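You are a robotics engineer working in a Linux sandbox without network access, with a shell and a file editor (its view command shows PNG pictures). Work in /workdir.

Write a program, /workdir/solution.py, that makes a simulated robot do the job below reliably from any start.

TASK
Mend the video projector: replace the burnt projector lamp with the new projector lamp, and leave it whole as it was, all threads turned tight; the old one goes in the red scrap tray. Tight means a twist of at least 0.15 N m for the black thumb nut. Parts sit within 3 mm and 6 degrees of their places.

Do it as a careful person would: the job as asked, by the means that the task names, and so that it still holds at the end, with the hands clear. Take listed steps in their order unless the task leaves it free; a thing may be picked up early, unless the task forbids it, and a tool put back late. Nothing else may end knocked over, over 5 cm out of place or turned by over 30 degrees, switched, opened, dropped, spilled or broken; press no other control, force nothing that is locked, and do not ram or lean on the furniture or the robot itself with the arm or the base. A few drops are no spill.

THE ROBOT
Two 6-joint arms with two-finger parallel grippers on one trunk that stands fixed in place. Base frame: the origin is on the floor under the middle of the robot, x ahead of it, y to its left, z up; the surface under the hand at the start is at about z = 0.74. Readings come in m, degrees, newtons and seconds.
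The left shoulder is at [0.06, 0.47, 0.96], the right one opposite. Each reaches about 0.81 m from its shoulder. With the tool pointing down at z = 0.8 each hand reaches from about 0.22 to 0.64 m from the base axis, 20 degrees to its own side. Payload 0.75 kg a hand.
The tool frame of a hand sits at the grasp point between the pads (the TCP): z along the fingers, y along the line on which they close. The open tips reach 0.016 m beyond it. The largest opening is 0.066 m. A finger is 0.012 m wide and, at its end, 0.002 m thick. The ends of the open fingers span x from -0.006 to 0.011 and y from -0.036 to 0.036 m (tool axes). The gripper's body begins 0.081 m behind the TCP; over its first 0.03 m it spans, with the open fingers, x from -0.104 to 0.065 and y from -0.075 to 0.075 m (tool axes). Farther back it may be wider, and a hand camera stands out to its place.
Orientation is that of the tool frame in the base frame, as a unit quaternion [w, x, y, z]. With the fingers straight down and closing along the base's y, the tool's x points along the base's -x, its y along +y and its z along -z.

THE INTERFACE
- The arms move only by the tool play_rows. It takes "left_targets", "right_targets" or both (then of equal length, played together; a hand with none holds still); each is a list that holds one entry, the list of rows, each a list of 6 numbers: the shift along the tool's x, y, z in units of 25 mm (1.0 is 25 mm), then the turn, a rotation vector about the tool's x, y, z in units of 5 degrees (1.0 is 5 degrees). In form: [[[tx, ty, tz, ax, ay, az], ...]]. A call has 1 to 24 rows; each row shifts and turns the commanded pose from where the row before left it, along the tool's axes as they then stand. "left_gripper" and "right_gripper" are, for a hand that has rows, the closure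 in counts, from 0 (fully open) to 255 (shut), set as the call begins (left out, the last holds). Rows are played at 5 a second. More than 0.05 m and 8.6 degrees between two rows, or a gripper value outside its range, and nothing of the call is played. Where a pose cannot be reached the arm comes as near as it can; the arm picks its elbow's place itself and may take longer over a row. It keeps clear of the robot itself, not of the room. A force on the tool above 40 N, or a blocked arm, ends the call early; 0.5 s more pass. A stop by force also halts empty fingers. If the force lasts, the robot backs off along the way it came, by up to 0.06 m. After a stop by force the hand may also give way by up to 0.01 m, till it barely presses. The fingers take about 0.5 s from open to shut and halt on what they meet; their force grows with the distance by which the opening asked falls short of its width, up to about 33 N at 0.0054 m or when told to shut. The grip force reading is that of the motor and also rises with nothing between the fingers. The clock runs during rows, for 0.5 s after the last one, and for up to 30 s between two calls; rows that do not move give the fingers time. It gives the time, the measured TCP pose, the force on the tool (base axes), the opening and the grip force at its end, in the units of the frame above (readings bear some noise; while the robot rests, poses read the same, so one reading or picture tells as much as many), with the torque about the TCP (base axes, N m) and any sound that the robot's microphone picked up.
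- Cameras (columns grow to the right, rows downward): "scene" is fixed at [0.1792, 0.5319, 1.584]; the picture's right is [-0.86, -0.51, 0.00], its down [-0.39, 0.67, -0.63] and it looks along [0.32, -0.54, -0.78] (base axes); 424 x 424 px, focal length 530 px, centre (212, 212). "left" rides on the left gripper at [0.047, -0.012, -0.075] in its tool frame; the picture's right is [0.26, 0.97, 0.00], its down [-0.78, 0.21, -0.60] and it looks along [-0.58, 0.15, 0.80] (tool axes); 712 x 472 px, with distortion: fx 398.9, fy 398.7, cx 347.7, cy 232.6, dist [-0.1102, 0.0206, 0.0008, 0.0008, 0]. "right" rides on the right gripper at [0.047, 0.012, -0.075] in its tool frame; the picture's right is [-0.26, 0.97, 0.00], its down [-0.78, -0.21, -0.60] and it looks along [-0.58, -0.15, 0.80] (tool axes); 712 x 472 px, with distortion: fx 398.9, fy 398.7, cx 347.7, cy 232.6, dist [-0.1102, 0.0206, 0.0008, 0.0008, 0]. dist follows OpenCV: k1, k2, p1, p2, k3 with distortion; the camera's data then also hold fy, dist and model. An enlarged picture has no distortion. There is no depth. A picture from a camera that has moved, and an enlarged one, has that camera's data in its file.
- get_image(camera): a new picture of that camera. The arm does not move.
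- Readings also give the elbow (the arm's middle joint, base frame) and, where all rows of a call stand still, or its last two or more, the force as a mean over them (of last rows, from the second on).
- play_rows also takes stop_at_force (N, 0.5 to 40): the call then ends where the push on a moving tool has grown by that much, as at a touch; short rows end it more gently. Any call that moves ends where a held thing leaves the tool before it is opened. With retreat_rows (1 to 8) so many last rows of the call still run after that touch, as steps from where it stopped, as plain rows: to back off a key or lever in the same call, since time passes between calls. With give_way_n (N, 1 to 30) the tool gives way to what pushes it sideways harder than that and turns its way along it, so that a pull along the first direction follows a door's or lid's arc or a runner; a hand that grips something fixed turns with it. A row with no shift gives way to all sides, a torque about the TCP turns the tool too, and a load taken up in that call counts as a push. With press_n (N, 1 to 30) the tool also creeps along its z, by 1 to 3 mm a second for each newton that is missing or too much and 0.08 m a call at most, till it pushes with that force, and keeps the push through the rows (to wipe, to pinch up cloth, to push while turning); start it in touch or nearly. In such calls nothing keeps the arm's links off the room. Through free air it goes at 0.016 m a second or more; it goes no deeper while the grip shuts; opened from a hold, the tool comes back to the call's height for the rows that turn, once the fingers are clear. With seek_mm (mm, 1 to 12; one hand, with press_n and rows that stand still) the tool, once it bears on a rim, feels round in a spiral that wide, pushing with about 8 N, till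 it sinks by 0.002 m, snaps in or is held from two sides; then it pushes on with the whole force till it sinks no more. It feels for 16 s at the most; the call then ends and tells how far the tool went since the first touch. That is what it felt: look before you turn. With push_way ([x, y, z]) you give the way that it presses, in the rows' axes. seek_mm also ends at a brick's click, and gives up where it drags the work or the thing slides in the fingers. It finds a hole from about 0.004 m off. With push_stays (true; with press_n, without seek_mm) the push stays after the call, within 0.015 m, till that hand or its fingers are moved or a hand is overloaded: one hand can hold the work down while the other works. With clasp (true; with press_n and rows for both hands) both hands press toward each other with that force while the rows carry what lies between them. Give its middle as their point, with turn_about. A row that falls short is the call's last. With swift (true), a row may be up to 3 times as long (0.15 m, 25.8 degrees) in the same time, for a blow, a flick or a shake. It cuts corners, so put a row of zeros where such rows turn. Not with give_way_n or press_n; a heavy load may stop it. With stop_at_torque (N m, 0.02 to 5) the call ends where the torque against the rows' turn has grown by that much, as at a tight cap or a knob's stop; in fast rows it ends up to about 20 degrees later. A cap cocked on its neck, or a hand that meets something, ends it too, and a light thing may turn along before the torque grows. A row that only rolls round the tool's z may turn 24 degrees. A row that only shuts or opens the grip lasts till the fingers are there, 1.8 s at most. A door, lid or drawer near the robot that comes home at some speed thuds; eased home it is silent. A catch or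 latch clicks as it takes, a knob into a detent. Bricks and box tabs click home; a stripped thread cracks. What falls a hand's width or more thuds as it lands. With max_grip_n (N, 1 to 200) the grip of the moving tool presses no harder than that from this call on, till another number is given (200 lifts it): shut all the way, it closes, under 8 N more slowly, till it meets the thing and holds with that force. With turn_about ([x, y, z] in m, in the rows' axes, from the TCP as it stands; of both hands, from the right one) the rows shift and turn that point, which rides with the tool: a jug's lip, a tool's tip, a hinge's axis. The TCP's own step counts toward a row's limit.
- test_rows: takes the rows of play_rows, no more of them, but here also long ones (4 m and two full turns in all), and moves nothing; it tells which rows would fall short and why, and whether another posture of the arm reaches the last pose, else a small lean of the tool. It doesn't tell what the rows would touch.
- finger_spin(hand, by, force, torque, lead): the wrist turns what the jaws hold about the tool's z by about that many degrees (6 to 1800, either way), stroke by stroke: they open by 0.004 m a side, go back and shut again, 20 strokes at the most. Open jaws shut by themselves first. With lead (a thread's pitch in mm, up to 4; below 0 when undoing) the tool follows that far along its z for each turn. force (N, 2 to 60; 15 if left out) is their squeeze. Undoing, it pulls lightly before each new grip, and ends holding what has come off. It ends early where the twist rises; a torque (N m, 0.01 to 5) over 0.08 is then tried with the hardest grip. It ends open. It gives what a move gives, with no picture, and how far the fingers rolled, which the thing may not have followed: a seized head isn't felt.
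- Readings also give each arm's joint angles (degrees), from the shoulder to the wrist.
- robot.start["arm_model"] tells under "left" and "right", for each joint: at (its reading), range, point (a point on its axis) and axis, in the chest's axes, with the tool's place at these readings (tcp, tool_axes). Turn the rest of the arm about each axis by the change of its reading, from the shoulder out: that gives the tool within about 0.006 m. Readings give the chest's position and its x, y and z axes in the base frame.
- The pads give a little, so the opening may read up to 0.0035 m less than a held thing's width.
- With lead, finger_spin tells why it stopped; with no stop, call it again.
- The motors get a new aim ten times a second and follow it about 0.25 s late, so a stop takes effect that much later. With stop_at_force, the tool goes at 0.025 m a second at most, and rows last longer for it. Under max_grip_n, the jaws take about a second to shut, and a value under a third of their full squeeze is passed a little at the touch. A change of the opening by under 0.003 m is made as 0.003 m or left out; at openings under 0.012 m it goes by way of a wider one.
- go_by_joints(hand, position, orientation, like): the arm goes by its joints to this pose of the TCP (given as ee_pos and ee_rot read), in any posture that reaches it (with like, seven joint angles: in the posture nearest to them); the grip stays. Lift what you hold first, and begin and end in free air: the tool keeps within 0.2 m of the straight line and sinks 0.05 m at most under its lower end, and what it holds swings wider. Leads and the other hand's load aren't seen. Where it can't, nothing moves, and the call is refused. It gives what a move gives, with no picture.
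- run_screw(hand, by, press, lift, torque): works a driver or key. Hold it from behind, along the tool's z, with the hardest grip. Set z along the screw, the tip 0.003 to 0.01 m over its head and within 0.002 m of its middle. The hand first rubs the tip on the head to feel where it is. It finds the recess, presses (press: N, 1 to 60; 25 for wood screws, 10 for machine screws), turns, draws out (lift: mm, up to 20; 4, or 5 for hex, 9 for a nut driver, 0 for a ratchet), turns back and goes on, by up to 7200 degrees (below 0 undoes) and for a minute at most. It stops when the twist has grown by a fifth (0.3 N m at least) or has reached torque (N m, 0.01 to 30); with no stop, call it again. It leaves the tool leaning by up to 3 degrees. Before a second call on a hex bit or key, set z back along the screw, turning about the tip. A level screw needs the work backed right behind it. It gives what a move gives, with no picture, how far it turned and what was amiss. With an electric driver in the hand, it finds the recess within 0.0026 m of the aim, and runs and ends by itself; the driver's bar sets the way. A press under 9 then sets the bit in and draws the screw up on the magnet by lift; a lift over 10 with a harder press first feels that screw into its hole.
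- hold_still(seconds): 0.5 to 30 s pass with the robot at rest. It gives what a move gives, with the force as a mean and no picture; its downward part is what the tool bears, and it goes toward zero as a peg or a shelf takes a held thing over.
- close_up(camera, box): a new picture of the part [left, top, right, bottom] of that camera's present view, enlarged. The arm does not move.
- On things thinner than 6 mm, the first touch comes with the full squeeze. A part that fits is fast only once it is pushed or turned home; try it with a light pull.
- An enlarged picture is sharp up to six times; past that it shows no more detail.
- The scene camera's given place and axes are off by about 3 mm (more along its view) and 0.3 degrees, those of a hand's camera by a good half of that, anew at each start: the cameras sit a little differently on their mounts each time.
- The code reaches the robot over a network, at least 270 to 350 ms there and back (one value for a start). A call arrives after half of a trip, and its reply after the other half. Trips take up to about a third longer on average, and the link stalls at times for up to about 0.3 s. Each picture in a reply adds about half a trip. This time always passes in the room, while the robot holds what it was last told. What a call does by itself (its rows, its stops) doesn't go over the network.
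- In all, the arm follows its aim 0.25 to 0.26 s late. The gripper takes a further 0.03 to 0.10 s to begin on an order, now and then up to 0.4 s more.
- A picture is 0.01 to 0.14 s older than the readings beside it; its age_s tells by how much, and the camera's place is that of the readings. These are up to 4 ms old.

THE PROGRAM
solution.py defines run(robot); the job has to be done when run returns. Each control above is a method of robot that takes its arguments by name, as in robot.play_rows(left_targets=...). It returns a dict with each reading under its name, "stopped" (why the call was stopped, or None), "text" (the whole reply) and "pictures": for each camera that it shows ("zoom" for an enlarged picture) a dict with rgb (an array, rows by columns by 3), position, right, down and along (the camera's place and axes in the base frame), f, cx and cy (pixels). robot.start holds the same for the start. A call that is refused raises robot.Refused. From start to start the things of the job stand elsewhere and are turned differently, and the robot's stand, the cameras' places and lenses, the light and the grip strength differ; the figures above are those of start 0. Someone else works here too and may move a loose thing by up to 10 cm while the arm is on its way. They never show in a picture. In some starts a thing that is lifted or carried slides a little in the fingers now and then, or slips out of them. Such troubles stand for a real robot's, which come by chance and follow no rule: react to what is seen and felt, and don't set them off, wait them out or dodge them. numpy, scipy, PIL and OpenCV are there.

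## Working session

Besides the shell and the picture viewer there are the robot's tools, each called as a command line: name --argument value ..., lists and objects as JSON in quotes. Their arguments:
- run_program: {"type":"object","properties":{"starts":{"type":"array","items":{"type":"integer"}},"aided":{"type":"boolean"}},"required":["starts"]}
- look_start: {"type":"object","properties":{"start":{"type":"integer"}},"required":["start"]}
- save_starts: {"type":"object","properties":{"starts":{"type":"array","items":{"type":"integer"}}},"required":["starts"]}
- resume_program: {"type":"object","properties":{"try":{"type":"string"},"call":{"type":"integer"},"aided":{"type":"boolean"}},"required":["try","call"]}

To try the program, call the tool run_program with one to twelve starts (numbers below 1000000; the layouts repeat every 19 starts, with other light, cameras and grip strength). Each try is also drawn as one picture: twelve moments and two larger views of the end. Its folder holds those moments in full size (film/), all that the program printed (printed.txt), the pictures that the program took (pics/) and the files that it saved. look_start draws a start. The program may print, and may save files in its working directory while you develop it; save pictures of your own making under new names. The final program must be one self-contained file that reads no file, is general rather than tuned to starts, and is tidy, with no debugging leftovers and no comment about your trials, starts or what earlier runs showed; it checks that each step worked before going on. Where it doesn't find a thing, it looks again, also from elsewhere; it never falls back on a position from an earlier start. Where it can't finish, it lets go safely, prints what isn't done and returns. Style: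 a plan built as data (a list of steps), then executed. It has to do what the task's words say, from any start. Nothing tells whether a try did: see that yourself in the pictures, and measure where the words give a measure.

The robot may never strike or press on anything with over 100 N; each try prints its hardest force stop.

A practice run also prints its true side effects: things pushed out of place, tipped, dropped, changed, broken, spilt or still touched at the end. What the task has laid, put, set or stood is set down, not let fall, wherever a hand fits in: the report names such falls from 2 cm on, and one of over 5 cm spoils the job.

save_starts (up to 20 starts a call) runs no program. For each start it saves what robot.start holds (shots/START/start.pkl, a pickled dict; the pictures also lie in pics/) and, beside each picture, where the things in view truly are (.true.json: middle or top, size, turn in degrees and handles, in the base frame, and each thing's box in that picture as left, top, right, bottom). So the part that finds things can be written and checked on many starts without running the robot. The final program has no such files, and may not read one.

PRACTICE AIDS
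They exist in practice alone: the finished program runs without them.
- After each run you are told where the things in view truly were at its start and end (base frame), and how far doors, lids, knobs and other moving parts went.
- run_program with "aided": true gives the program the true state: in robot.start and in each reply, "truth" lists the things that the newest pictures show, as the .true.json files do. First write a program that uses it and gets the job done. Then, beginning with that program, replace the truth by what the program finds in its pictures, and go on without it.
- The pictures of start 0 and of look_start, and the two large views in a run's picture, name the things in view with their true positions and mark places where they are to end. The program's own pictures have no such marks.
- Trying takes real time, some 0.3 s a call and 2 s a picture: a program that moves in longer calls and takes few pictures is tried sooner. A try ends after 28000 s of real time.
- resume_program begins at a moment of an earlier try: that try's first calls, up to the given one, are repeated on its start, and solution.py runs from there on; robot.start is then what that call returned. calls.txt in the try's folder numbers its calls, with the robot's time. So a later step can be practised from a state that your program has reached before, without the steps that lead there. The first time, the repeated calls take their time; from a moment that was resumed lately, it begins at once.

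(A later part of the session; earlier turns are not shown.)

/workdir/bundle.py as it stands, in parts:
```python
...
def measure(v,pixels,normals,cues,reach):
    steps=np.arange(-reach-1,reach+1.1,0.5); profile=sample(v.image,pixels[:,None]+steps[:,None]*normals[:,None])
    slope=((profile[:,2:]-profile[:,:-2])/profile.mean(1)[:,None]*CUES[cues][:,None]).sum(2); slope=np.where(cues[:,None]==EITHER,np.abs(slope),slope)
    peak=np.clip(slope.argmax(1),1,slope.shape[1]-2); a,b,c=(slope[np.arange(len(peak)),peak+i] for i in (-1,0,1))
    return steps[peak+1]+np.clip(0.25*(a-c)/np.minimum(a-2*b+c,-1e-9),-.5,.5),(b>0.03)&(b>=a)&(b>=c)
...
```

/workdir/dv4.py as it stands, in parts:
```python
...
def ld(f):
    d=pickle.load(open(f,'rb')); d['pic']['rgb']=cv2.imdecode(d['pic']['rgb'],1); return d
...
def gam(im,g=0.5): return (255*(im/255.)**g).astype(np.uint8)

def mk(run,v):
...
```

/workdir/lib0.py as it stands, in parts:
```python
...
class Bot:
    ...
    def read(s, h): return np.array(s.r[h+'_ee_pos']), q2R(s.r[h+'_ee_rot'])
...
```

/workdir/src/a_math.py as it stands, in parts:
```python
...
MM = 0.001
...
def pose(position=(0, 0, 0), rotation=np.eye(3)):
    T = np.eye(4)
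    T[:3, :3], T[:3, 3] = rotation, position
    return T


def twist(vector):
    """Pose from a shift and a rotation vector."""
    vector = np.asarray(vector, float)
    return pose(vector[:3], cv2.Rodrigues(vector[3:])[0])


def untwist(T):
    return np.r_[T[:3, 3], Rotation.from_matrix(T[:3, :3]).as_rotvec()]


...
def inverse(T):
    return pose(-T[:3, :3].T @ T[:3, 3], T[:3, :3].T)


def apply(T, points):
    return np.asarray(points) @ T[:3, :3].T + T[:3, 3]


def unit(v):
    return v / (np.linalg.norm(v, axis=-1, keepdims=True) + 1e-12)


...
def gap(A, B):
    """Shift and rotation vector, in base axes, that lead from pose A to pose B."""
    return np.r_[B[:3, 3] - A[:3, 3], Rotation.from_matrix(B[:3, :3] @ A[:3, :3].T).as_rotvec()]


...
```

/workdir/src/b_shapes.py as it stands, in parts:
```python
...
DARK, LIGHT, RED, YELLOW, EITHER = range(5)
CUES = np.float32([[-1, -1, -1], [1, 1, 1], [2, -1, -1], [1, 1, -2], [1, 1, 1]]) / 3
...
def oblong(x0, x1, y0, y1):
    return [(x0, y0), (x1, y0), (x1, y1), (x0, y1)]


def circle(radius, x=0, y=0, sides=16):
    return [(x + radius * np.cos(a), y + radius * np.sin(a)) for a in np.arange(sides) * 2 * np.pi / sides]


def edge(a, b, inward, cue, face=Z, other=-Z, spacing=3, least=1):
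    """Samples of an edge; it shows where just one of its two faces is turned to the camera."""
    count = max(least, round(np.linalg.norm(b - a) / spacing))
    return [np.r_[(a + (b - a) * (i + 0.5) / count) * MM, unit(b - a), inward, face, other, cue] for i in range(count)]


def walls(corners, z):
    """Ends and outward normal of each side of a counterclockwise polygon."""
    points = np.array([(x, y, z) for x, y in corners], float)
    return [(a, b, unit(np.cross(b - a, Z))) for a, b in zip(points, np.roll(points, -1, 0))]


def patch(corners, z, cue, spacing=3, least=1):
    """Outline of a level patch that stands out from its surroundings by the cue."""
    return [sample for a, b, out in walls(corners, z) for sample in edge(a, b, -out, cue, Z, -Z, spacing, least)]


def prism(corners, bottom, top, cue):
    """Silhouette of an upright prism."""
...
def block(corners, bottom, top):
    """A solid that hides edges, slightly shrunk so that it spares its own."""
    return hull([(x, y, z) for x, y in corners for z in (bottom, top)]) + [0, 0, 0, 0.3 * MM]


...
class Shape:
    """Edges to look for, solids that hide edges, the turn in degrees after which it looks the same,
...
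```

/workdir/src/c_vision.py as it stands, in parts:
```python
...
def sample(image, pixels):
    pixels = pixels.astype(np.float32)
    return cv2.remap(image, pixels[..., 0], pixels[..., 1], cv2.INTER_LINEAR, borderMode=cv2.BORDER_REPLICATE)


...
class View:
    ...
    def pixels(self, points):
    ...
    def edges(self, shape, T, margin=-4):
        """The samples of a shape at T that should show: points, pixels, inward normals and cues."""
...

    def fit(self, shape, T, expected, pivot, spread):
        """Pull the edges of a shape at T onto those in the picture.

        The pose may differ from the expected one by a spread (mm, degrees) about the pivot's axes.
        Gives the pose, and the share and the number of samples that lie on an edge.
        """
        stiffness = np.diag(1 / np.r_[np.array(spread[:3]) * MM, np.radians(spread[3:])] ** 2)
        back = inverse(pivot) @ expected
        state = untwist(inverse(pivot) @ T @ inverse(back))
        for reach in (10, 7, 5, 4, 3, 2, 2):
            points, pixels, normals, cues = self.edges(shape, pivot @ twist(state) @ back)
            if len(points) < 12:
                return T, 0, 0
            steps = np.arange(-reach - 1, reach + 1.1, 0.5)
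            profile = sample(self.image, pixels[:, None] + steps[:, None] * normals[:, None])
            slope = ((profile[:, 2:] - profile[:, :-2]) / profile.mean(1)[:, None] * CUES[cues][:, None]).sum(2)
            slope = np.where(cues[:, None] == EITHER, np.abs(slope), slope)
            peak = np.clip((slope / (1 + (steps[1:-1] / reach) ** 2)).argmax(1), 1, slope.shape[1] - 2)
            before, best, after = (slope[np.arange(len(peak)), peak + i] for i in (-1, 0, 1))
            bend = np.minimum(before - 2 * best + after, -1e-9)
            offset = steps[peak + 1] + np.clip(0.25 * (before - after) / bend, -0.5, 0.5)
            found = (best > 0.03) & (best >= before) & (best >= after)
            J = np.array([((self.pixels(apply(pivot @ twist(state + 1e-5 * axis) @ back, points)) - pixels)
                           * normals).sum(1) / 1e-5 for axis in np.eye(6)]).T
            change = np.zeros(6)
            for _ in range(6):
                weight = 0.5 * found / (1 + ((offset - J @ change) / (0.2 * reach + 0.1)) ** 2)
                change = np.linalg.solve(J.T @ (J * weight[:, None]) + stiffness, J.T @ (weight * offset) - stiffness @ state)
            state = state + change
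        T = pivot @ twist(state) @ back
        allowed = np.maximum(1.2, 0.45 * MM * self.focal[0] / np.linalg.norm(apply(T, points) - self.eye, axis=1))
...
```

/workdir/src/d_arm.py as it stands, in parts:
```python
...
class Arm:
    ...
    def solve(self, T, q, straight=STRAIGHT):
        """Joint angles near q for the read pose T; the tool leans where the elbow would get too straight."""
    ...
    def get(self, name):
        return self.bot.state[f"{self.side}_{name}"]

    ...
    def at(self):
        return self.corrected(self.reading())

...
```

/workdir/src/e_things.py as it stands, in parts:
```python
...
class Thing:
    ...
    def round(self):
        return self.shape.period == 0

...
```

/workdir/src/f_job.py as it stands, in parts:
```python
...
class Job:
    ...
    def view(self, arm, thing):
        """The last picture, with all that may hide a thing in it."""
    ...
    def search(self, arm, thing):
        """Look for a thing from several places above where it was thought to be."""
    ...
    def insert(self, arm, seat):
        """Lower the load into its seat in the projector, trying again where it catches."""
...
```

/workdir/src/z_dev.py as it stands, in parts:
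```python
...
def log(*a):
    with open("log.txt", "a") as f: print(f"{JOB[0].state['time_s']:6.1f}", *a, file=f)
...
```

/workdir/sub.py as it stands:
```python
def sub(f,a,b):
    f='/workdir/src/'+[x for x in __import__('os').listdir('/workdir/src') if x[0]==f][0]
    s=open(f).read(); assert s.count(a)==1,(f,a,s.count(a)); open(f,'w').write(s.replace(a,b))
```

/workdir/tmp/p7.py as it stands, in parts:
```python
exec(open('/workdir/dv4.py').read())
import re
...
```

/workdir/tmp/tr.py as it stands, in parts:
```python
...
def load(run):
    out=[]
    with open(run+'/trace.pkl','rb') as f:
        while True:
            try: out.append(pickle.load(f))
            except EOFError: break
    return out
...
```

```bash
cd /workdir && for s in 18 6 5; do echo S$s; awk '/===== 8/,/===== 9/' runs/020_start$s/log.txt | grep -v "grip\|spot" | cut -c1-140; done; echo S0; awk '/===== 8/,/TROUBLE/' runs/020_start0/log.txt | head -36 | cut -c1-140
```

```text
S18
 612.6 ===== 8 fit ['new lamp']
 624.1 v052 sight l new lamp 0.64/128 0.63/126 OK err [0.0 0.0 2.5][-5.5  1.2  0.1] moved [-0.5  2.6] -1.4
 626.4 v053 sight l new lamp 0.55/88 0.64/103 OK err [0.0 0.0 2.4][-5.3  1.2  0.1] moved [-0.0 -0.5] -0.5
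 628.5   settle True 1 [-0.6  0.9 -3.0][0.6 0.4 0.1]
 633.0   sink 3 [-0.1  0.6 -0.6][0.7 0.5 0.0] F [-2.2, 1.0, 2.2]
 637.9 v054 load new lamp 0.58/77 0.58/76 OK change [ 0.8 -0.1 -0.3][0.1 0.2 0.1]
 648.7 v055 load new lamp 0.55/73 0.60/81 OK change [-0.0 -0.0  0.1][0.0 0.0 0.0]
 656.6   sink 5 [ 0.9 -0.3  0.9][-0.5 -0.8  0.1] F [-1.1, 1.8, 9.6]
 661.8 v056 sight l new lamp 0.64/128 0.66/131 OK err [0.0 0.0 2.7][-5.1  0.3  0.0] moved [ 3.9 -0.5] 0.5
 674.4 v057 sight r new lamp 0.67/130 0.70/146 OK err [-5.8 -1.7 -0.5][-0.4 -0.9 -3.7] moved [-0.7  0.4] 4.6
 677.0 v058 sight r new lamp 0.63/85 0.73/98 OK err [-5.8 -1.7 -0.2][-0.3 -1.0 -3.7] moved [0.2 0.3] -0.1
 679.1   settle True 1 [ 0.3 -1.1 -1.5][-0.5  0.1  0.0]
 684.1   sink 3 [-0.2 -0.3  1.1][-0.0  0.0  0.0] F [-0.4, -0.5, 2.2]
 689.3 v059 load new lamp 0.63/77 0.71/80 OK change [-0.3  0.1 -0.7][-0.1 -0.2  0.1]
 697.4 v060 sight r projector 0.51/67 0.56/73 OK err [-5.8 -1.7 -2.1][-0.3 -1.0 -3.7] moved [ 0.3 -0.1] 0.3
 697.4 v060 load new lamp 0.61/69 0.63/71 OK change [-0.1 -0.1  0.2][-0.0 -0.0 -0.1]
 704.0   settle True 3 [-0.7  0.9  1.0][1.3 0.4 0.0]
 704.0 v061 load new lamp 0.42/47 0.62/70 OK change [ 0.1  1.2 -0.9][-1.0  0.1  0.2]
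 704.0 v061 sight r projector 0.39/52 0.58/77 OK err [-5.8 -1.7 -0.9][-0.3 -1.0 -3.7] moved [-0.3  2.2] -0.1
 715.3   settle False 8 [0.0 0.7 0.8][-0.2 -0.1  0.1]
 724.0   sink 6 [-1.5 -0.6 44.1][-0.4 -0.5  0.1] F [-1.1, -0.2, 15.2]
 726.8   settle True 1 [-0.6  1.1  2.7][-0.4 -0.8  0.1]
 726.8 v062 load new lamp 0.41/46 0.53/59 OK change [ 0.4  1.1 -1.9][-0.9  0.4  0.2]
 726.8 v062 sight r projector 0.53/68 0.52/67 OK err [-5.8 -1.7 -0.6][-0.3 -1.0 -3.7] moved [-0.3 -0.5] -0.0
 729.2   settle True 1 [ 0.2  0.0 -1.4][-0.9 -0.2 -0.1]
 739.6   sink 8 [ 0.1 -0.7 49.2][-0.8 -0.4 -0.3] F [4.7, 5.1, 7.3]
 743.7   settle True 1 [0.2 0.7 3.3][-0.7 -0.3  0.2]
 743.7 v063 load new lamp 0.37/41 0.45/50 OK change [-0.1 -0.2  0.3][ 0.3 -0.3 -0.2]
 743.7 v063 sight r projector 0.34/45 0.42/56 FAIL err [-5.8 -1.7 -0.6][-0.3 -1.0 -3.7] moved [0.0 0.0] 0.0
 750.8   settle True 5 [ 0.2  0.5 -3.4][-0.5 -0.7  0.1]
 762.3   sink 8 [-4.3  0.3 42.3][-0.7 -0.9  0.2] F [-8.5, -7.3, 14.9]
 768.4   settle True 2 [-0.5 -0.1  0.1][ 0.2 -0.5 -0.1]
 768.4 v064 load new lamp 0.49/54 0.51/57 OK change [ 0.1  0.3 -0.8][-0.2  0.0  0.0]
 768.4 v064 sight r projector 0.33/41 0.45/59 FAIL err [-5.8 -1.7 -0.6][-0.3 -1.0 -3.7] moved [0.0 0.0] 0.0
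 777.8   settle True 7 [ 0.3 -0.1 -0.7][ 0.2 -0.2  0.0]
 786.0   sink 6 [-1.0 -1.5 49.1][-0.1  0.0  0.4] F [3.0, 3.5, 7.2]
 791.6   settle True 2 [-1.6 -0.8  1.5][-0.0  0.3  0.1]
 791.6 v065 load new lamp 0.55/61 0.50/56 OK change [-0.0  0.3 -0.4][-0.1 -0.1  0.0]
 791.6 v065 sight r projector 0.33/42 0.46/61 FAIL err [-5.8 -1.7 -0.6][-0.3 -1.0 -3.7] moved [0.0 0.0] 0.0
 798.9   settle True 5 [-0.1  0.2 -1.2][ 0.4  0.1 -0.1]
 816.0   sink 11 [0.0 0.6 3.0][ 0.6  0.2 -0.3] F [0.2, -0.3, 8.2]
 821.1 v066 sight r projector 0.64/242 0.66/249 OK err [-5.8 -1.7 -0.7][-0.5 -1.0 -3.7] moved [ 0.3 -1.4] -0.1
 821.1 v066 stands new lamp 0.60/100 [-0.4 -0.3  0.8][-1.4 -0.2  0.0]
 821.1 ===== 9 fit ['bar']
S6
 601.2 ===== 8 fit ['new lamp']
 613.8 v050 sight l new lamp 0.70/138 0.70/137 OK err [ 0.0  0.0 -0.2][ 4.6 -1.8  0.0] moved [ 8.6 -1.0] -0.1
 616.4 v051 sight l new lamp 0.66/119 0.72/128 OK err [ 0.0  0.0 -0.6][ 4.6 -2.1  0.1] moved [ 0.5 -0.9] -0.3
 618.8   settle True 1 [-0.7 -0.3 -0.5][-0.3  0.1  0.1]
 622.3   sink 2 [0.1 0.6 1.0][-0.2 -0.2  0.1] F [-1.0, 0.3, 1.3]
 628.7 v052 load new lamp 0.69/93 0.67/90 OK change [ 0.0  0.3 -0.9][-0.2  0.1 -0.1]
 639.2 v053 load new lamp 0.61/83 0.67/91 OK change [-0.1 -0.1 -0.0][ 0.1 -0.0  0.0]
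 643.2   settle True 2 [ 0.7 -0.9  0.4][0.3 0.5 0.1]
 651.8   sink 5 [ 0.1 -1.1  3.6][0.0 0.8 0.0] F [1.2, -4.3, 6.9]
 656.9 v054 sight l new lamp 0.70/141 0.69/138 OK err [ 0.0  0.0 -3.0][ 5.4 -1.6  0.0] moved [ 1.0 -0.3] -0.7
 670.3 v055 sight r new lamp 0.59/109 0.65/121 OK err [ 4.0  5.4 -0.6][-1.0 -2.0  1.2] moved [-0.4 -7.6] -0.4
 673.0 v056 sight r new lamp 0.62/84 0.67/91 OK err [ 4.0  5.4 -0.5][-1.1 -1.9  1.2] moved [0.1 0.2] 0.0
 675.5   settle True 1 [ 0.7 -1.3 -0.6][-0.2 -0.7 -0.2]
 680.1   sink 3 [-0.1 -0.6 -0.4][-0.2 -0.4  0.1] F [0.0, 0.9, 2.1]
 685.2 v057 load new lamp 0.58/67 0.67/77 OK change [ 0.0  0.3 -0.6][-0.3 -0.1  0.3]
 693.6 v058 sight r projector 0.51/59 0.53/61 OK err [ 4.0  5.4 -0.9][-1.1 -1.9  1.2] moved [-0.2  0.3] 0.2
 693.6 v058 load new lamp 0.41/47 0.56/61 OK change [ 0.0  1.3 -1.1][-1.1 -0.0  0.1]
 700.9   settle True 3 [-0.1 -0.5 -2.2][ 0.6  0.6 -0.1]
 700.9 v059 load new lamp 0.37/40 0.42/45 OK change [ 0.3  1.4 -1.2][-1.1  0.2  0.1]
 700.9 v059 sight r projector 0.32/36 0.52/59 OK err [ 4.0  5.4 -0.6][-1.1 -1.9  1.2] moved [-0.1  1.8] -0.1
 711.9   settle True 7 [-0.5  0.0  0.9][-0.1 -0.2  0.0]
 728.1   sink 9 [-1.1 -1.5  2.8][-0.4  0.1 -0.3] F [2.2, 0.4, 7.4]
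 733.5 v060 sight r projector 0.58/214 0.59/220 OK err [ 4.0  5.4 -0.5][-1.2 -2.0  1.2] moved [ 0.3 -2.4] -0.2
 733.5 v060 stands new lamp 0.00/0 None
 733.5 ===== 9 fit ['bar']
S5
 646.0 ===== 8 fit ['new lamp']
 656.4 v056 sight l new lamp 0.63/120 0.63/120 OK err [-3.4  1.8  1.7][-4.5 -1.2  3.5] moved [11.2  6.3] 1.6
 658.4 v057 sight l new lamp 0.58/119 0.60/122 OK err [-3.4  1.8  1.6][-4.4 -1.2  3.5] moved [-1.1  0.1] 0.1
 661.1 v058 sight l new lamp 0.54/97 0.61/109 OK err [-3.4  1.8  1.8][-4.4 -1.2  3.5] moved [ 0.1 -0.7] -0.4
 664.4   settle True 2 [ 0.8 -0.1  0.3][-0.4 -0.7 -0.0]
 669.0   sink 3 [-0.0 -0.0 -0.0][-0.5 -0.5  0.1] F [0.8, 0.2, 2.6]
 674.0 v059 load new lamp 0.57/78 0.62/84 OK change [-0.0  0.1 -1.2][0.0 0.2 0.2]
 683.3 v060 sight l projector 0.50/62 0.51/62 OK err [-3.4  1.8  0.6][-4.4 -1.2  3.5] moved [1.0 2.4] 1.0
 683.3 v060 load new lamp 0.63/86 0.64/87 OK change [-0.0  0.0  0.2][ 0.0 -0.0  0.0]
 692.5   settle True 4 [-0.1  0.2  1.0][ 0.1  1.4 -0.4]
 692.5 v061 load new lamp 0.46/63 0.58/79 OK change [ 1.7 -1.0 -1.7][0.8 1.5 0.2]
 692.5 v061 sight l projector 0.40/53 0.44/59 FAIL err [-3.4  1.8  0.6][-4.4 -1.2  3.5] moved [0.0 0.0] 0.0
 702.3   settle True 7 [-0.0 -0.5  0.3][-0.5  0.3 -0.0]
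 714.4   sink 8 [-1.0 -1.2 46.4][-1.2 -0.1  0.2] F [-4.2, 5.9, 15.1]
 720.5   settle True 2 [ 0.4 -0.7  1.7][-1.1 -0.4  0.2]
 720.5 v062 load new lamp 0.54/74 0.56/76 OK change [-0.6 -0.2  0.4][ 0.1 -0.5 -0.1]
 720.5 v062 sight l projector 0.38/49 0.43/56 FAIL err [-3.4  1.8  0.6][-4.4 -1.2  3.5] moved [0.0 0.0] 0.0
 722.7   settle True 1 [-0.5 -0.0  1.6][-0.1  0.2  0.1]
 741.6   sink 12 [-1.4 -2.9  0.2][-0.6 -0.4 -0.5] F [0.9, -1.1, 6.7]
 746.8 v063 sight l projector 0.55/144 0.57/149 OK err [-3.4  1.8  1.9][-4.8 -1.5  3.5] moved [-1.0 -1.7] -1.0
 746.8 v063 stands new lamp 0.41/68 [-0.2 -2.7  1.6][ 0.9 -0.5  0.2]
 746.8 ===== 9 fit ['bar']
S0
 611.0 ===== 8 fit ['new lamp']
 611.0   grip new lamp ('right', 3, 90)
 611.0   grip new lamp None
 611.0   grip new lamp ('left', 0, 90)
 624.1 v051 sight l new lamp 0.69/81 0.67/78 OK err [-3.8  6.8 -0.4][ 4.0  1.7 -0.4] moved [3.1 6.3] 0.8
 626.7 v052 sight l new lamp 0.72/78 0.72/78 OK err [-3.8  6.8 -0.4][ 3.8  1.8 -0.4] moved [ 0.2 -0.5] 0.4
 632.5   settle True 3 [-0.5  0.3 -0.6][-0.2  0.1 -0.1]
 637.6   sink 3 [-1.9  1.0 -0.7][0.2 0.6 0.1] F [0.3, 0.0, 0.5]
 642.7 v053 load new lamp 0.65/71 0.75/82 OK change [ 0.5 -0.3  1.1][-0.0  1.0  0.4]
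 642.7   grip new lamp ('right', 3, 90)
 642.7   spot new lamp [-165.0  105.0]
 657.2 v054 load new lamp 0.72/79 0.72/79 OK change [ 0.0 -0.0 -0.1][ 0.0 -0.1  0.0]
 664.0   sink 4 [ 0.0 -0.4  0.8][-0.1 -0.4 -0.2] F [-1.2, 3.3, 7.7]
 669.3 v055 sight l new lamp 0.82/119 0.83/121 OK err [-3.8  6.8 -1.0][ 3.5  2.1 -0.4] moved [-0.5  0.0] -0.2
 669.3   grip new lamp ('right', 3, 90)
 682.4 v056 sight r new lamp 0.65/130 0.68/135 OK err [ 6.6  9.1 -0.9][ 0.9 -2.7 -0.8] moved [ 0.1 -2.1] -1.8
 684.9 v057 sight r new lamp 0.68/99 0.66/96 OK err [ 6.6  9.1 -0.4][ 0.9 -2.7 -0.8] moved [-0.1 -0.2] 0.1
 687.1   settle True 1 [ 1.4 -0.6 -2.1][-0.5 -0.3  0.4]
 692.0   sink 3 [-0.2 -0.1  0.9][-0.0 -0.1 -0.4] F [-0.5, 0.1, 1.7]
 697.2 v058 load new lamp 0.60/71 0.69/81 OK change [-0.3  0.2  0.7][-0.2  0.0 -0.3]
 705.6 v059 sight r projector 0.70/93 0.65/87 OK err [6.6 9.1 0.1][ 0.9 -2.7 -0.8] moved [0.8 0.4] -0.3
 705.6 v059 load new lamp 0.59/70 0.60/71 OK change [-0.0 -0.0  0.1][-0.0 -0.0  0.0]
 712.6   settle True 3 [0.2 0.7 2.2][0.3 0.6 0.2]
 712.6 v060 load new lamp 0.48/57 0.58/68 OK change [ 0.5  2.0 -1.6][-1.5  0.3  0.3]
 712.6 v060 sight r projector 0.38/53 0.50/71 OK err [6.6 9.1 0.6][ 0.9 -2.7 -0.8] moved [-0.4  1.3] 0.2
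 721.8   settle True 6 [-0.0  0.5  1.0][ 0.1 -0.0 -0.1]
 734.1   sink 9 [ 1.3 -0.3 49.8][ 0.5 -0.7  0.1] F [4.1, 4.1, 7.4]
 736.9 v061 load new lamp 0.55/65 0.57/67 OK change [ 0.1  0.3 -0.3][-0.2 -0.0  0.0]
 736.9 v061 sight r projector 0.55/77 0.52/72 OK err [6.6 9.1 0.4][ 0.9 -2.7 -0.8] moved [-0.2  0.0] -0.0
 745.9   settle True 6 [-0.5 -0.1  1.4][ 0.3 -0.1 -0.2]
 751.3   sink 4 [ 1.1 -0.3 50.2][-0.1 -0.4  0.6] F [3.7, 3.9, 8.5]
 754.1 v062 load new lamp 0.49/58 0.57/67 OK change [ 0.5  2.0 -1.8][-1.5  0.7  0.8]
 754.1 v062 sight r projector 0.49/69 0.51/72 FAIL err [6.6 9.1 0.4][ 0.9 -2.7 -0.8] moved [0.0 0.0] 0.0
 766.2   settle False 8 [-1.3 -1.5  1.7][-0.3  0.2  0.1]
 772.4   sink 4 [ 0.5  0.4 52.5][-0.0 -0.3  0.3] F [5.0, 5.1, 7.8]
 775.2 v063 load new lamp 0.17/22 0.50/62 OK change [3.3 0.8 4.2][-0.6  2.8  0.1]
```

```bash
cd /workdir && cat mont.py; cat tmp/rect.py; cat > tmp/m1.py <<'E'
import sys; sys.path.insert(0,'/workdir')
from dv4 import *
ims=[]
for run,v in (('020_start0',59),('020_start0',60),('020_start6',58),('020_start6',60)):
    d=ld(f'runs/{run}/v{v:03d}.pkl'); ims.append(gam(d['pic']['rgb'],0.6)[:,:,::-1])
cv2.imwrite('tmp/a.png',np.vstack([np.hstack(ims[:2]),np.hstack(ims[2:])]))
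E
python3 tmp/m1.py
```

```text
import sys, cv2, numpy as np
# mont.py ncols scale files...
nc=int(sys.argv[1]); sc=float(sys.argv[2]); fs=sys.argv[3:]
ims=[]
for f in fs:
    im=cv2.imread(f)
    if im is None: print('missing',f); continue
    im=cv2.resize(im,None,fx=sc,fy=sc,interpolation=cv2.INTER_AREA if sc<1 else cv2.INTER_CUBIC)
    cv2.putText(im,f.split('/')[-1][:-4],(4,16),0,0.5,(0,255,0),1); ims.append(im)
H=max(i.shape[0] for i in ims); W=max(i.shape[1] for i in ims)
nr=-(-len(ims)//nc); out=np.zeros((nr*H,nc*W,3),np.uint8)
for k,im in enumerate(ims): out[k//nc*H:k//nc*H+im.shape[0],k%nc*W:k%nc*W+im.shape[1]]=im
cv2.imwrite('/workdir/tmp/a.png',out)
exec(open('dv4.py').read())
def rect(view,T,z,x0,x1,y0,y1,s=6,g=0.45,pic=None):
    X,Y=np.meshgrid(np.arange(x0,x1,1/s),np.arange(y1,y0,-1/s))
    P=apply(T,np.c_[X.ravel(),Y.ravel(),np.full(X.size,z)]*MM); uv=view.pixels(P).reshape(*X.shape,2).astype(np.float32)
    im=cv2.remap(gam(pic['rgb'],g)[:,:,::-1].copy(),uv[...,0],uv[...,1],cv2.INTER_CUBIC)
    for x in range(int(np.ceil(x0/10))*10,x1,10):
        cv2.line(im,(int((x-x0)*s),0),(int((x-x0)*s),8),(0,255,0)); cv2.putText(im,str(x),(int((x-x0)*s)-8,36),0,0.35,(0,255,0))
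        for y in range(int(np.ceil(y0/10))*10,y1,10): cv2.circle(im,(int((x-x0)*s),int((y1-y)*s)),1,(0,255,0),-1)
    for y in range(int(np.ceil(y0/10))*10,y1,10): cv2.putText(im,str(y),(0,int((y1-y)*s)+4),0,0.35,(0,255,0))
    return im
```

View /workdir/tmp/a.png

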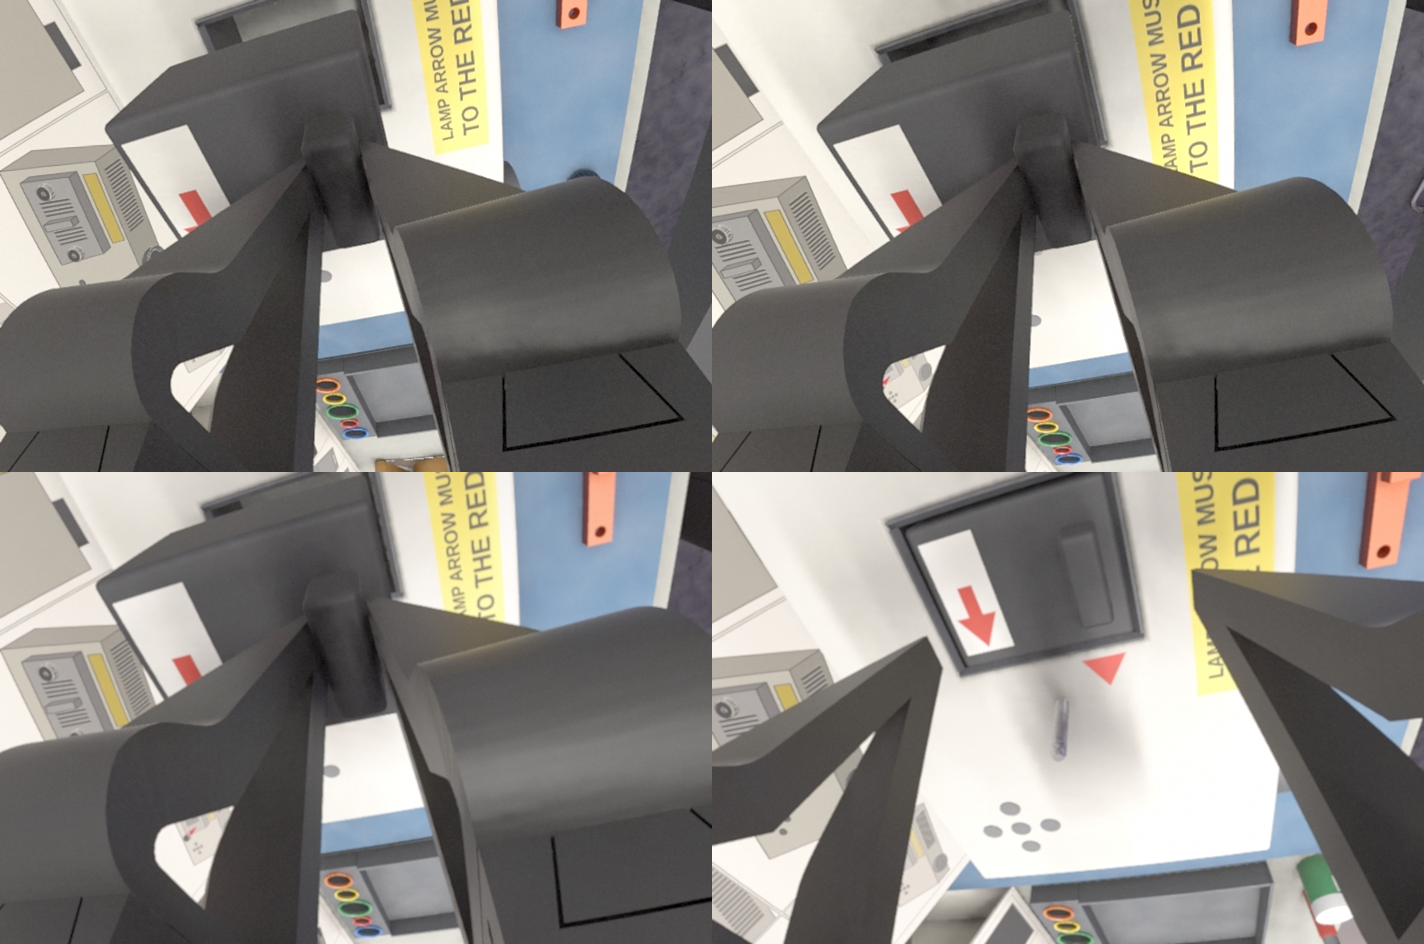

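```bash
cd /workdir && cp -r src tmp/src_020 && cat > tmp/e1.py <<'E'
import sys; sys.path.insert(0,'/workdir')
from sub import sub
sub('b','''def edge(a, b, inward, cue, face=Z, other=-Z, spacing=3, least=1):
    """Samples of an edge; it shows where just one of its two faces is turned to the camera."""
    count = max(least, round(np.linalg.norm(b - a) / spacing))
    return [np.r_[(a + (b - a) * (i + 0.5) / count) * MM, unit(b - a), inward, face, other, cue] for i in range(count)]
''','''def edge(a, b, inward, cue, face=Z, other=-Z, spacing=3, least=1, radius=0):
    """Samples of an edge, or of the axis of a rounded one; it shows where just one of its faces is turned to the camera."""
    count = max(least, round(np.linalg.norm(b - a) / spacing))
    return [np.r_[(a + (b - a) * (i + 0.5) / count) * MM, unit(b - a), inward, face, other, cue, radius * MM]
            for i in range(count)]
''')
sub('b','''def prism(corners, bottom, top, cue):
    """Silhouette of an upright prism."""
    sides, rise, samples = walls(corners, bottom), Z * (top - bottom), []
    for (a, b, out), (_, _, before) in zip(sides, sides[-1:] + sides):
        samples += edge(a, b, Z - out, cue, out, -Z) + edge(a + rise, b + rise, -Z - out, cue, out, Z)
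        samples += edge(a, a + rise, -out - before, cue, out, before)
    return samples
''','''def prism(corners, bottom, top, cue, radius=0, spacing=3):
    """Silhouette of an upright prism; that of an oblong may have its edges rounded by a radius."""
    corners = corners - radius * np.sign(corners - np.mean(corners, 0))
    sides, rise, samples = walls(corners, bottom + radius), Z * (top - bottom - 2 * radius), []
    for (a, b, out), (_, _, before) in zip(sides, sides[-1:] + sides):
        for start, end, other in ((a, b, -Z), (a + rise, b + rise, Z), (a, a + rise, before)):
            samples += edge(start, end, -out - other, cue, out, other, spacing, 1, radius)
    return samples
''')
sub('c','''        E, eye = shape.edges, apply(inverse(T), self.eye)
        sight = eye - E[:, :3]
        E = E[(sight * E[:, 9:12]).sum(1) * (sight * E[:, 12:15]).sum(1) < 0]
''','''        E = shape.edges.copy()
        sight = apply(inverse(T), self.eye) - E[:, :3]
        across = unit(np.cross(E[:, 3:6], sight))
        E[:, :3] -= across * np.sign((across * E[:, 6:9]).sum(1, keepdims=True)) * E[:, 16:]
        E = E[(sight * E[:, 9:12]).sum(1) * (sight * E[:, 12:15]).sum(1) < 0]
''')
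E
python3 tmp/e1.py; cat > tmp/list.py <<'E'
import glob,re,sys
pat=sys.argv[1]
for d in sorted(glob.glob('/workdir/runs/019_*')+glob.glob('/workdir/runs/02*')):
    out=[]
    for l in open(d+'/log.txt'):
        m=re.search(r'v(\d+) ('+pat+r')',l)
        if m: out.append(int(m.group(1)))
    print(d.split('/')[-1],sorted(set(out)))
E
python3 tmp/list.py "sight . projector"; python3 tmp/list.py "(sight . |load |stands )new lamp";  python3 tmp/list.py "(sight . |load |stands )old lamp"; ls runs/019_start9 | head -30
```

```text
019_start0 [34, 37]
019_start18 [32, 35, 51, 52, 53]
019_start3 [32, 35]
019_start5 []
019_start6 [32, 33, 34, 37]
019_start9 [33, 36, 46, 47, 48, 51, 52, 56, 57]
020_start0 [39, 40, 44, 45, 59, 60, 61, 62, 63, 64, 65, 66, 67, 68, 69, 70, 71, 72, 73, 74, 75, 76, 77, 78, 79, 80, 81, 82, 83, 84, 85, 86]
020_start18 [38, 39, 43, 44, 45, 46, 60, 61, 62, 63, 64, 65, 66, 70, 71, 72, 73, 74, 78, 79]
020_start5 [38, 39, 43, 44, 45, 46, 60, 61, 62, 63, 67, 68, 69]
020_start6 [39, 40, 44, 45, 58, 59, 60, 66, 67, 68, 72, 73]
019_start0 [2, 3]
019_start18 [2, 44, 45, 46, 47, 48, 49, 50, 51, 52, 53]
019_start3 [2]
019_start5 [2, 3]
019_start6 [2]
019_start9 [2, 3, 43, 44, 45, 47, 48]
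020_start0 [2, 3, 4, 51, 52, 53, 54, 55, 56, 57, 58, 59, 60, 61, 62, 63, 64, 65, 66, 67, 68, 69, 70, 71, 72, 73, 74, 75, 76, 77, 78, 79, 80, 81, 82, 83, 84, 85, 86]
020_start18 [2, 52, 53, 54, 55, 56, 57, 58, 59, 60, 61, 62, 63, 64, 65, 66]
020_start5 [2, 3, 56, 57, 58, 59, 60, 61, 62, 63]
020_start6 [2, 50, 51, 52, 53, 54, 55, 56, 57, 58, 59, 60]
019_start0 [38, 42, 45, 50]
019_start18 [36, 40, 43]
019_start3 [36, 39, 46, 51]
019_start5 []
019_start6 [38, 42, 47]
019_start9 [37, 42]
020_start0 [46, 49, 50]
020_start18 [47, 50, 51]
020_start5 [47, 48, 49, 50, 51, 52, 54, 55]
020_start6 [46, 48, 49]
calls.txt
ck0.pkl
ck1.pkl
ck10.pkl
ck11.pkl
ck12.pkl
ck13.pkl
ck14.pkl
ck15.pkl
ck2.pkl
ck3.pkl
ck4.pkl
ck5.pkl
ck6.pkl
ck7.pkl
ck8.pkl
ck9.pkl
ck99.pkl
film
film.png
log.txt
pics
printed.txt
solution.py
trace.pkl
trace.txt
v001.pkl
v002.jpg
v002.pkl
v003.jpg
```

```bash
cd /workdir && cat > tmp/e2.py <<'E'
import sys; sys.path.insert(0,'/workdir')
from sub import sub
sub('c','''            steps = np.arange(-reach - 1, reach + 1.1, 0.5)
            profile = sample(self.image, pixels[:, None] + steps[:, None] * normals[:, None])
            slope = ((profile[:, 2:] - profile[:, :-2]) / profile.mean(1)[:, None] * CUES[cues][:, None]).sum(2)
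            slope = np.where(cues[:, None] == EITHER, np.abs(slope), slope)
            peak = np.clip((slope / (1 + (steps[1:-1] / reach) ** 2)).argmax(1), 1, slope.shape[1] - 2)
            before, best, after = (slope[np.arange(len(peak)), peak + i] for i in (-1, 0, 1))
            bend = np.minimum(before - 2 * best + after, -1e-9)
            offset = steps[peak + 1] + np.clip(0.25 * (before - after) / bend, -0.5, 0.5)
            found = (best > 0.03) & (best >= before) & (best >= after)
''','''            offset, found = self.measure(pixels, normals, cues, reach)
''')
sub('c','''    def fit(self, shape''','''    def measure(self, pixels, normals, cues, reach):
        """How far along each normal the nearest edge lies, within a reach in pixels, and whether there is one."""
        steps = np.arange(-reach - 1, reach + 1.1, 0.5)
        profile = sample(self.image, pixels[:, None] + steps[:, None] * normals[:, None])
        slope = ((profile[:, 2:] - profile[:, :-2]) / profile.mean(1)[:, None] * CUES[cues][:, None]).sum(2)
        slope = np.where(cues[:, None] == EITHER, np.abs(slope), slope)
        peak = np.clip((slope / (1 + (steps[1:-1] / reach) ** 2)).argmax(1), 1, slope.shape[1] - 2)
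        before, best, after = (slope[np.arange(len(peak)), peak + i] for i in (-1, 0, 1))
        bend = np.minimum(before - 2 * best + after, -1e-9)
        offset = steps[peak + 1] + np.clip(0.25 * (before - after) / bend, -0.5, 0.5)
        return offset, (best > 0.03) & (best >= before) & (best >= after)

    def fit(self, shape''')
E
python3 tmp/e2.py; cat > cal.py <<'E'
exec(open('/workdir/dv4.py').read())
def tagged(make,p):
    """shape with an index column so that samples can be followed"""
    s=make(p); return s
def samples(view,shape,T):
    E=shape.edges.copy(); sight=apply(inverse(T),view.eye)-E[:,:3]; across=unit(np.cross(E[:,3:6],sight))
    return E[:,:3]-across*np.sign((across*E[:,6:9]).sum(1,keepdims=True))*E[:,16:]
def calibrate(items,make,p,sig,rounds=(5,4,3,3,2,2,2),groups=None):
    """items: dict(view,T,pivot,spread)"""
    names=list(p); p0=np.array([p[n] for n in names],float); x=p0.copy(); S=np.array([sig.get(n,1.5) for n in names])
    for it in items: it['T0']=it['T'].copy()
    for reach in rounds:
        shape=make(dict(zip(names,x))); others=[]
        for i in range(len(x)):
            for h in (1e-3,-1e-3):
                s=make(dict(zip(names,x+h*np.eye(len(x))[i])))
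                if len(s.edges)==len(shape.edges): break
            others.append((s,h))
        H=np.diag(1/S**2); g=(p0-x)/S**2; stats=[]
        for it in items:
            v=it['view']; T,share,count=v.fit(shape,it['T'],it['T0'],it['pivot'],it['spread']); it['T']=T; it['share']=share; it['count']=count
            pts,pix,nor,cues=v.edges(shape,T)
            if len(pts)<12: continue
            allp=samples(v,shape,T); idx=np.array([np.abs(allp-q).sum(1).argmin() for q in pts])
            off,found=v.measure(pix,nor,cues,reach)
            it['res']=(idx,off,found,pix,nor,np.linalg.norm(apply(T,pts)-v.eye,axis=1)/v.focal[0]*1e3)
            pv=it['pivot']; back=inverse(pv)@T
            Jp=np.array([((v.pixels(apply(pv@twist(1e-5*a)@back,pts))-pix)*nor).sum(1)/1e-5 for a in np.eye(6)]).T
            Js=np.array([((v.pixels(apply(T,samples(v,s,T)[idx]))-pix)*nor).sum(1)/h for s,h in others]).T
            w=0.5*found/(1+(off/(0.3*reach+0.1))**2)
            K=np.diag(1/np.r_[np.array(it['spread'][:3])*MM,np.radians(it['spread'][3:])]**2)
            st=untwist(inverse(pv)@T@inverse(inverse(pv)@it['T0']))
            A=Jp.T@(Jp*w[:,None])+K; B=Jp.T@(Js*w[:,None]); a=Jp.T@(w*off)-K@st
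            H+=Js.T@(Js*w[:,None])-B.T@np.linalg.solve(A,B); g+=Js.T@(w*off)-B.T@np.linalg.solve(A,a)
            stats.append((share,count))
        x=x+np.linalg.solve(H,g); print(reach,'share %.3f count %.1f'%tuple(np.mean(stats,0)))
    sd=np.sqrt(np.diag(np.linalg.inv(H)))
    print(' '.join(f'{n}={v:.2f}({s:.2f})' for n,v,s in zip(names,x,sd)))
    return dict(zip(names,x))
def overlay(it,shape,g=0.6):
    im=gam(it['pic']['rgb'],g)[:,:,::-1].copy(); idx,off,found,pix,nor,mm=it['res']
    for u,o,f,n,m in zip(pix,off,found,nor,mm):
        c=(0,200,0) if f and abs(o)<max(1.2,0.45/m) else (0,0,255) if f else (255,0,0)
        cv2.circle(im,(int(u[0]*16),int(u[1]*16)),20,c,-1,cv2.LINE_AA,4)
    return im
def sheet(ims,nc=2):
    ims=list(ims)+[ims[0]*0]*(-len(ims)%nc); cv2.imwrite('/workdir/tmp/a.png',np.vstack([np.hstack(ims[i:i+nc]) for i in range(0,len(ims),nc)]))
E
cat > tmp/c1.py <<'E'
exec(open('/workdir/cal.py').read())
L={'019_start0':[34,37],'019_start18':[32,35],'019_start3':[32,35],'019_start6':[32,37],'019_start9':[33,36,46,48,51,52,56],'020_start0':[39,40,44,45,59],'020_start18':[38,39,43,44,46,60,66,70,71,74,78],'020_start5':[38,39,43,44,60,63,67,68,69],'020_start6':[39,40,44,45,58,60,66,67,68,72]}
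items=[]
for run,vs in L.items():
    for v in vs:
        j,a=mk('runs/'+run,v); ok=j.sight(a,j.projector)
        if ok: items.append(dict(name=(run,v),view=j.view(a,j.projector),T=j.projector.at(),pivot=pose(a.at()[:3,3]),spread=(5,5,1.5,1,1,2),pic=j.picture,load=a.load and a.load.name))
print(len(items))
def make(p):
    B=[circle(p['br'],p['bx']+x,p['by']+y) for x,y in ((0,0),(p['bdx'],0),(-p['bdx'],0),(0,p['bdy']),(0,-p['bdy']))]
    C=oblong(p['cx0'],p['cx1'],p['cy0'],p['cy1'])
    return Shape([prism(C,p['cz0'],0,LIGHT,p['cr'],6), prism(oblong(p['rx']-p['ra'],p['rx']+p['ra'],p['ry']-p['rb'],p['ry']+p['rb']),p['rz0'],p['rz'],DARK,0,2),
      patch([(p['tx']-p['tw'],p['ty0']),(p['tx']+p['tw'],p['ty0']),(p['tx'],p['ty1'])],0,RED,2),patch(oblong(p['lx0'],p['lx1'],p['ly0'],p['ly1']),0,YELLOW),
      *(patch(b,p['bz'],DARK) for b in B),*(prism(circle(p['sr'],0,y),0,p['sz'],EITHER) for y in (-56,56))],[block(oblong(-92,92,-82,191),-70,-1)])
p=dict(cx0=-95,cx1=95,cy0=-85,cy1=195,cz0=-74,cr=3,rx=0,ry=0,ra=38.7,rb=32.7,rz0=0,rz=2.5,tx=-21.7,tw=9,ty0=36.8,ty1=51.4,lx0=-86.4,lx1=-56.6,ly0=-65,ly1=65,br=6.2,bx=48.3,by=140.5,bdx=18,bdy=19,bz=0.5,sr=3,sz=32)
p=calibrate(items,make,p,dict(cz0=4,cr=3,rz0=0.5,rx=0.1,ry=0.1),(8,6,5,4,3,3,2,2,2))
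for it in items: print(it['name'],it['load'],'%.2f %d'%(it['share'],it['count']),gap(it['T0'],it['T'])[:3]*1e3)
sheet([overlay(items[i],None) for i in (1,12,19,26)])
E
time python3 tmp/c1.py
```

```text
44
8 share 0.490 count 103.1
6 share 0.626 count 135.1
5 share 0.645 count 140.5
4 share 0.653 count 141.7
3 share 0.648 count 139.8
3 share 0.654 count 142.6
2 share 0.657 count 141.8
2 share 0.652 count 141.2
2 share 0.644 count 139.7
cx0=-94.96(0.23) cx1=95.12(0.37) cy0=-85.31(0.28) cy1=195.13(0.49) cz0=-74.11(3.80) cr=3.21(0.59) rx=-0.17(0.05) ry=0.03(0.04) ra=39.74(0.07) rb=33.54(0.05) rz0=-0.56(0.35) rz=-0.92(0.14) tx=-22.01(0.05) tw=9.05(0.07) ty0=36.86(0.07) ty1=51.31(0.13) lx0=-86.79(0.10) lx1=-56.94(0.07) ly0=-64.78(0.33) ly1=64.93(0.17) br=6.16(0.04) bx=48.19(0.21) by=140.28(0.41) bdx=18.03(0.08) bdy=19.03(0.10) bz=-0.22(0.29) sr=2.98(0.02) sz=31.69(0.14)
('019_start0', 34) None 0.64 124 [ 0.05 -0.01  0.31]
('019_start0', 37) None 0.69 257 [ 0.32  0.32 -0.22]
('019_start18', 32) None 0.60 108 [ 0.05 -0.04  0.38]
('019_start18', 35) None 0.67 258 [ 0.30  0.27 -0.13]
('019_start3', 32) None 0.64 127 [0.00 0.02 0.41]
('019_start3', 35) None 0.67 259 [ 0.32  0.30 -0.20]
('019_start6', 32) None 0.48 86 [ 0.02 -0.01  0.32]
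('019_start6', 37) None 0.64 244 [ 0.28  0.27 -0.20]
('019_start9', 33) None 0.65 141 [ 0.19 -0.02  0.23]
('019_start9', 36) None 0.72 262 [ 0.33  0.37 -0.06]
('019_start9', 51) bar 0.71 170 [-0.05 -0.58  2.81]
('019_start9', 52) bar 0.66 140 [ 0.08 -0.18  1.30]
('019_start9', 56) cover 0.94 30 [0.11 0.67 0.00]
('020_start0', 39) None 0.66 119 [ 0.03 -0.00  0.41]
('020_start0', 40) None 0.69 98 [0.02 0.00 0.49]
('020_start0', 44) None 0.66 240 [ 0.32  0.32 -0.10]
('020_start0', 45) None 0.67 182 [0.32 0.31 0.04]
('020_start0', 59) new lamp 0.77 105 [ 0.46 -0.05  1.71]
('020_start18', 38) None 0.56 94 [ 0.01 -0.00  0.42]
('020_start18', 39) None 0.70 93 [ 0.01 -0.06  0.50]
('020_start18', 43) None 0.63 236 [ 0.36  0.27 -0.15]
('020_start18', 46) None 0.58 165 [ 0.34  0.53 -0.07]
('020_start18', 60) new lamp 0.72 97 [ 0.19  0.32 -0.38]
('020_start18', 66) None 0.67 255 [ 0.33  0.29 -0.15]
('020_start18', 71) bar 0.63 123 [ 0.47  0.55 -0.33]
('020_start18', 74) None 0.63 121 [ 0.04 -0.02  0.37]
('020_start18', 78) cover 0.75 24 [ 0.06 -0.04  0.28]
('020_start5', 38) None 0.56 108 [ 0.13 -0.07  0.16]
('020_start5', 39) None 0.65 91 [ 0.54  0.23 -0.24]
('020_start5', 43) None 0.58 152 [ 0.24 -0.42 -0.08]
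('020_start5', 60) new lamp 0.65 83 [ 0.11 -0.25  0.36]
('020_start5', 63) None 0.69 183 [ 0.18 -0.41  0.00]
('020_start5', 67) bar 0.64 132 [ 0.21  0.44 -1.80]
('020_start5', 68) bar 0.66 115 [ 0.37  0.49 -1.70]
('020_start5', 69) None 0.64 139 [ 0.27  0.01 -0.21]
('020_start6', 39) None 0.50 84 [ 0.01 -0.02  0.41]
('020_start6', 40) None 0.59 76 [ 0.02 -0.00  0.45]
('020_start6', 44) None 0.58 212 [ 0.32  0.26 -0.10]
('020_start6', 45) None 0.50 140 [0.32 0.35 0.02]
('020_start6', 58) new lamp 0.71 84 [ 0.37  0.27 -0.11]
('020_start6', 60) None 0.58 217 [ 0.37  0.19 -0.11]
('020_start6', 66) bar 0.50 63 [-0.10  0.19  0.76]
('020_start6', 68) None 0.52 97 [-0.03  0.06  0.55]
('020_start6', 72) cover 0.78 14 [ 0.24 -0.04  0.19]
real	0m59.459s
user	0m51.950s
sys	0m1.616s
```

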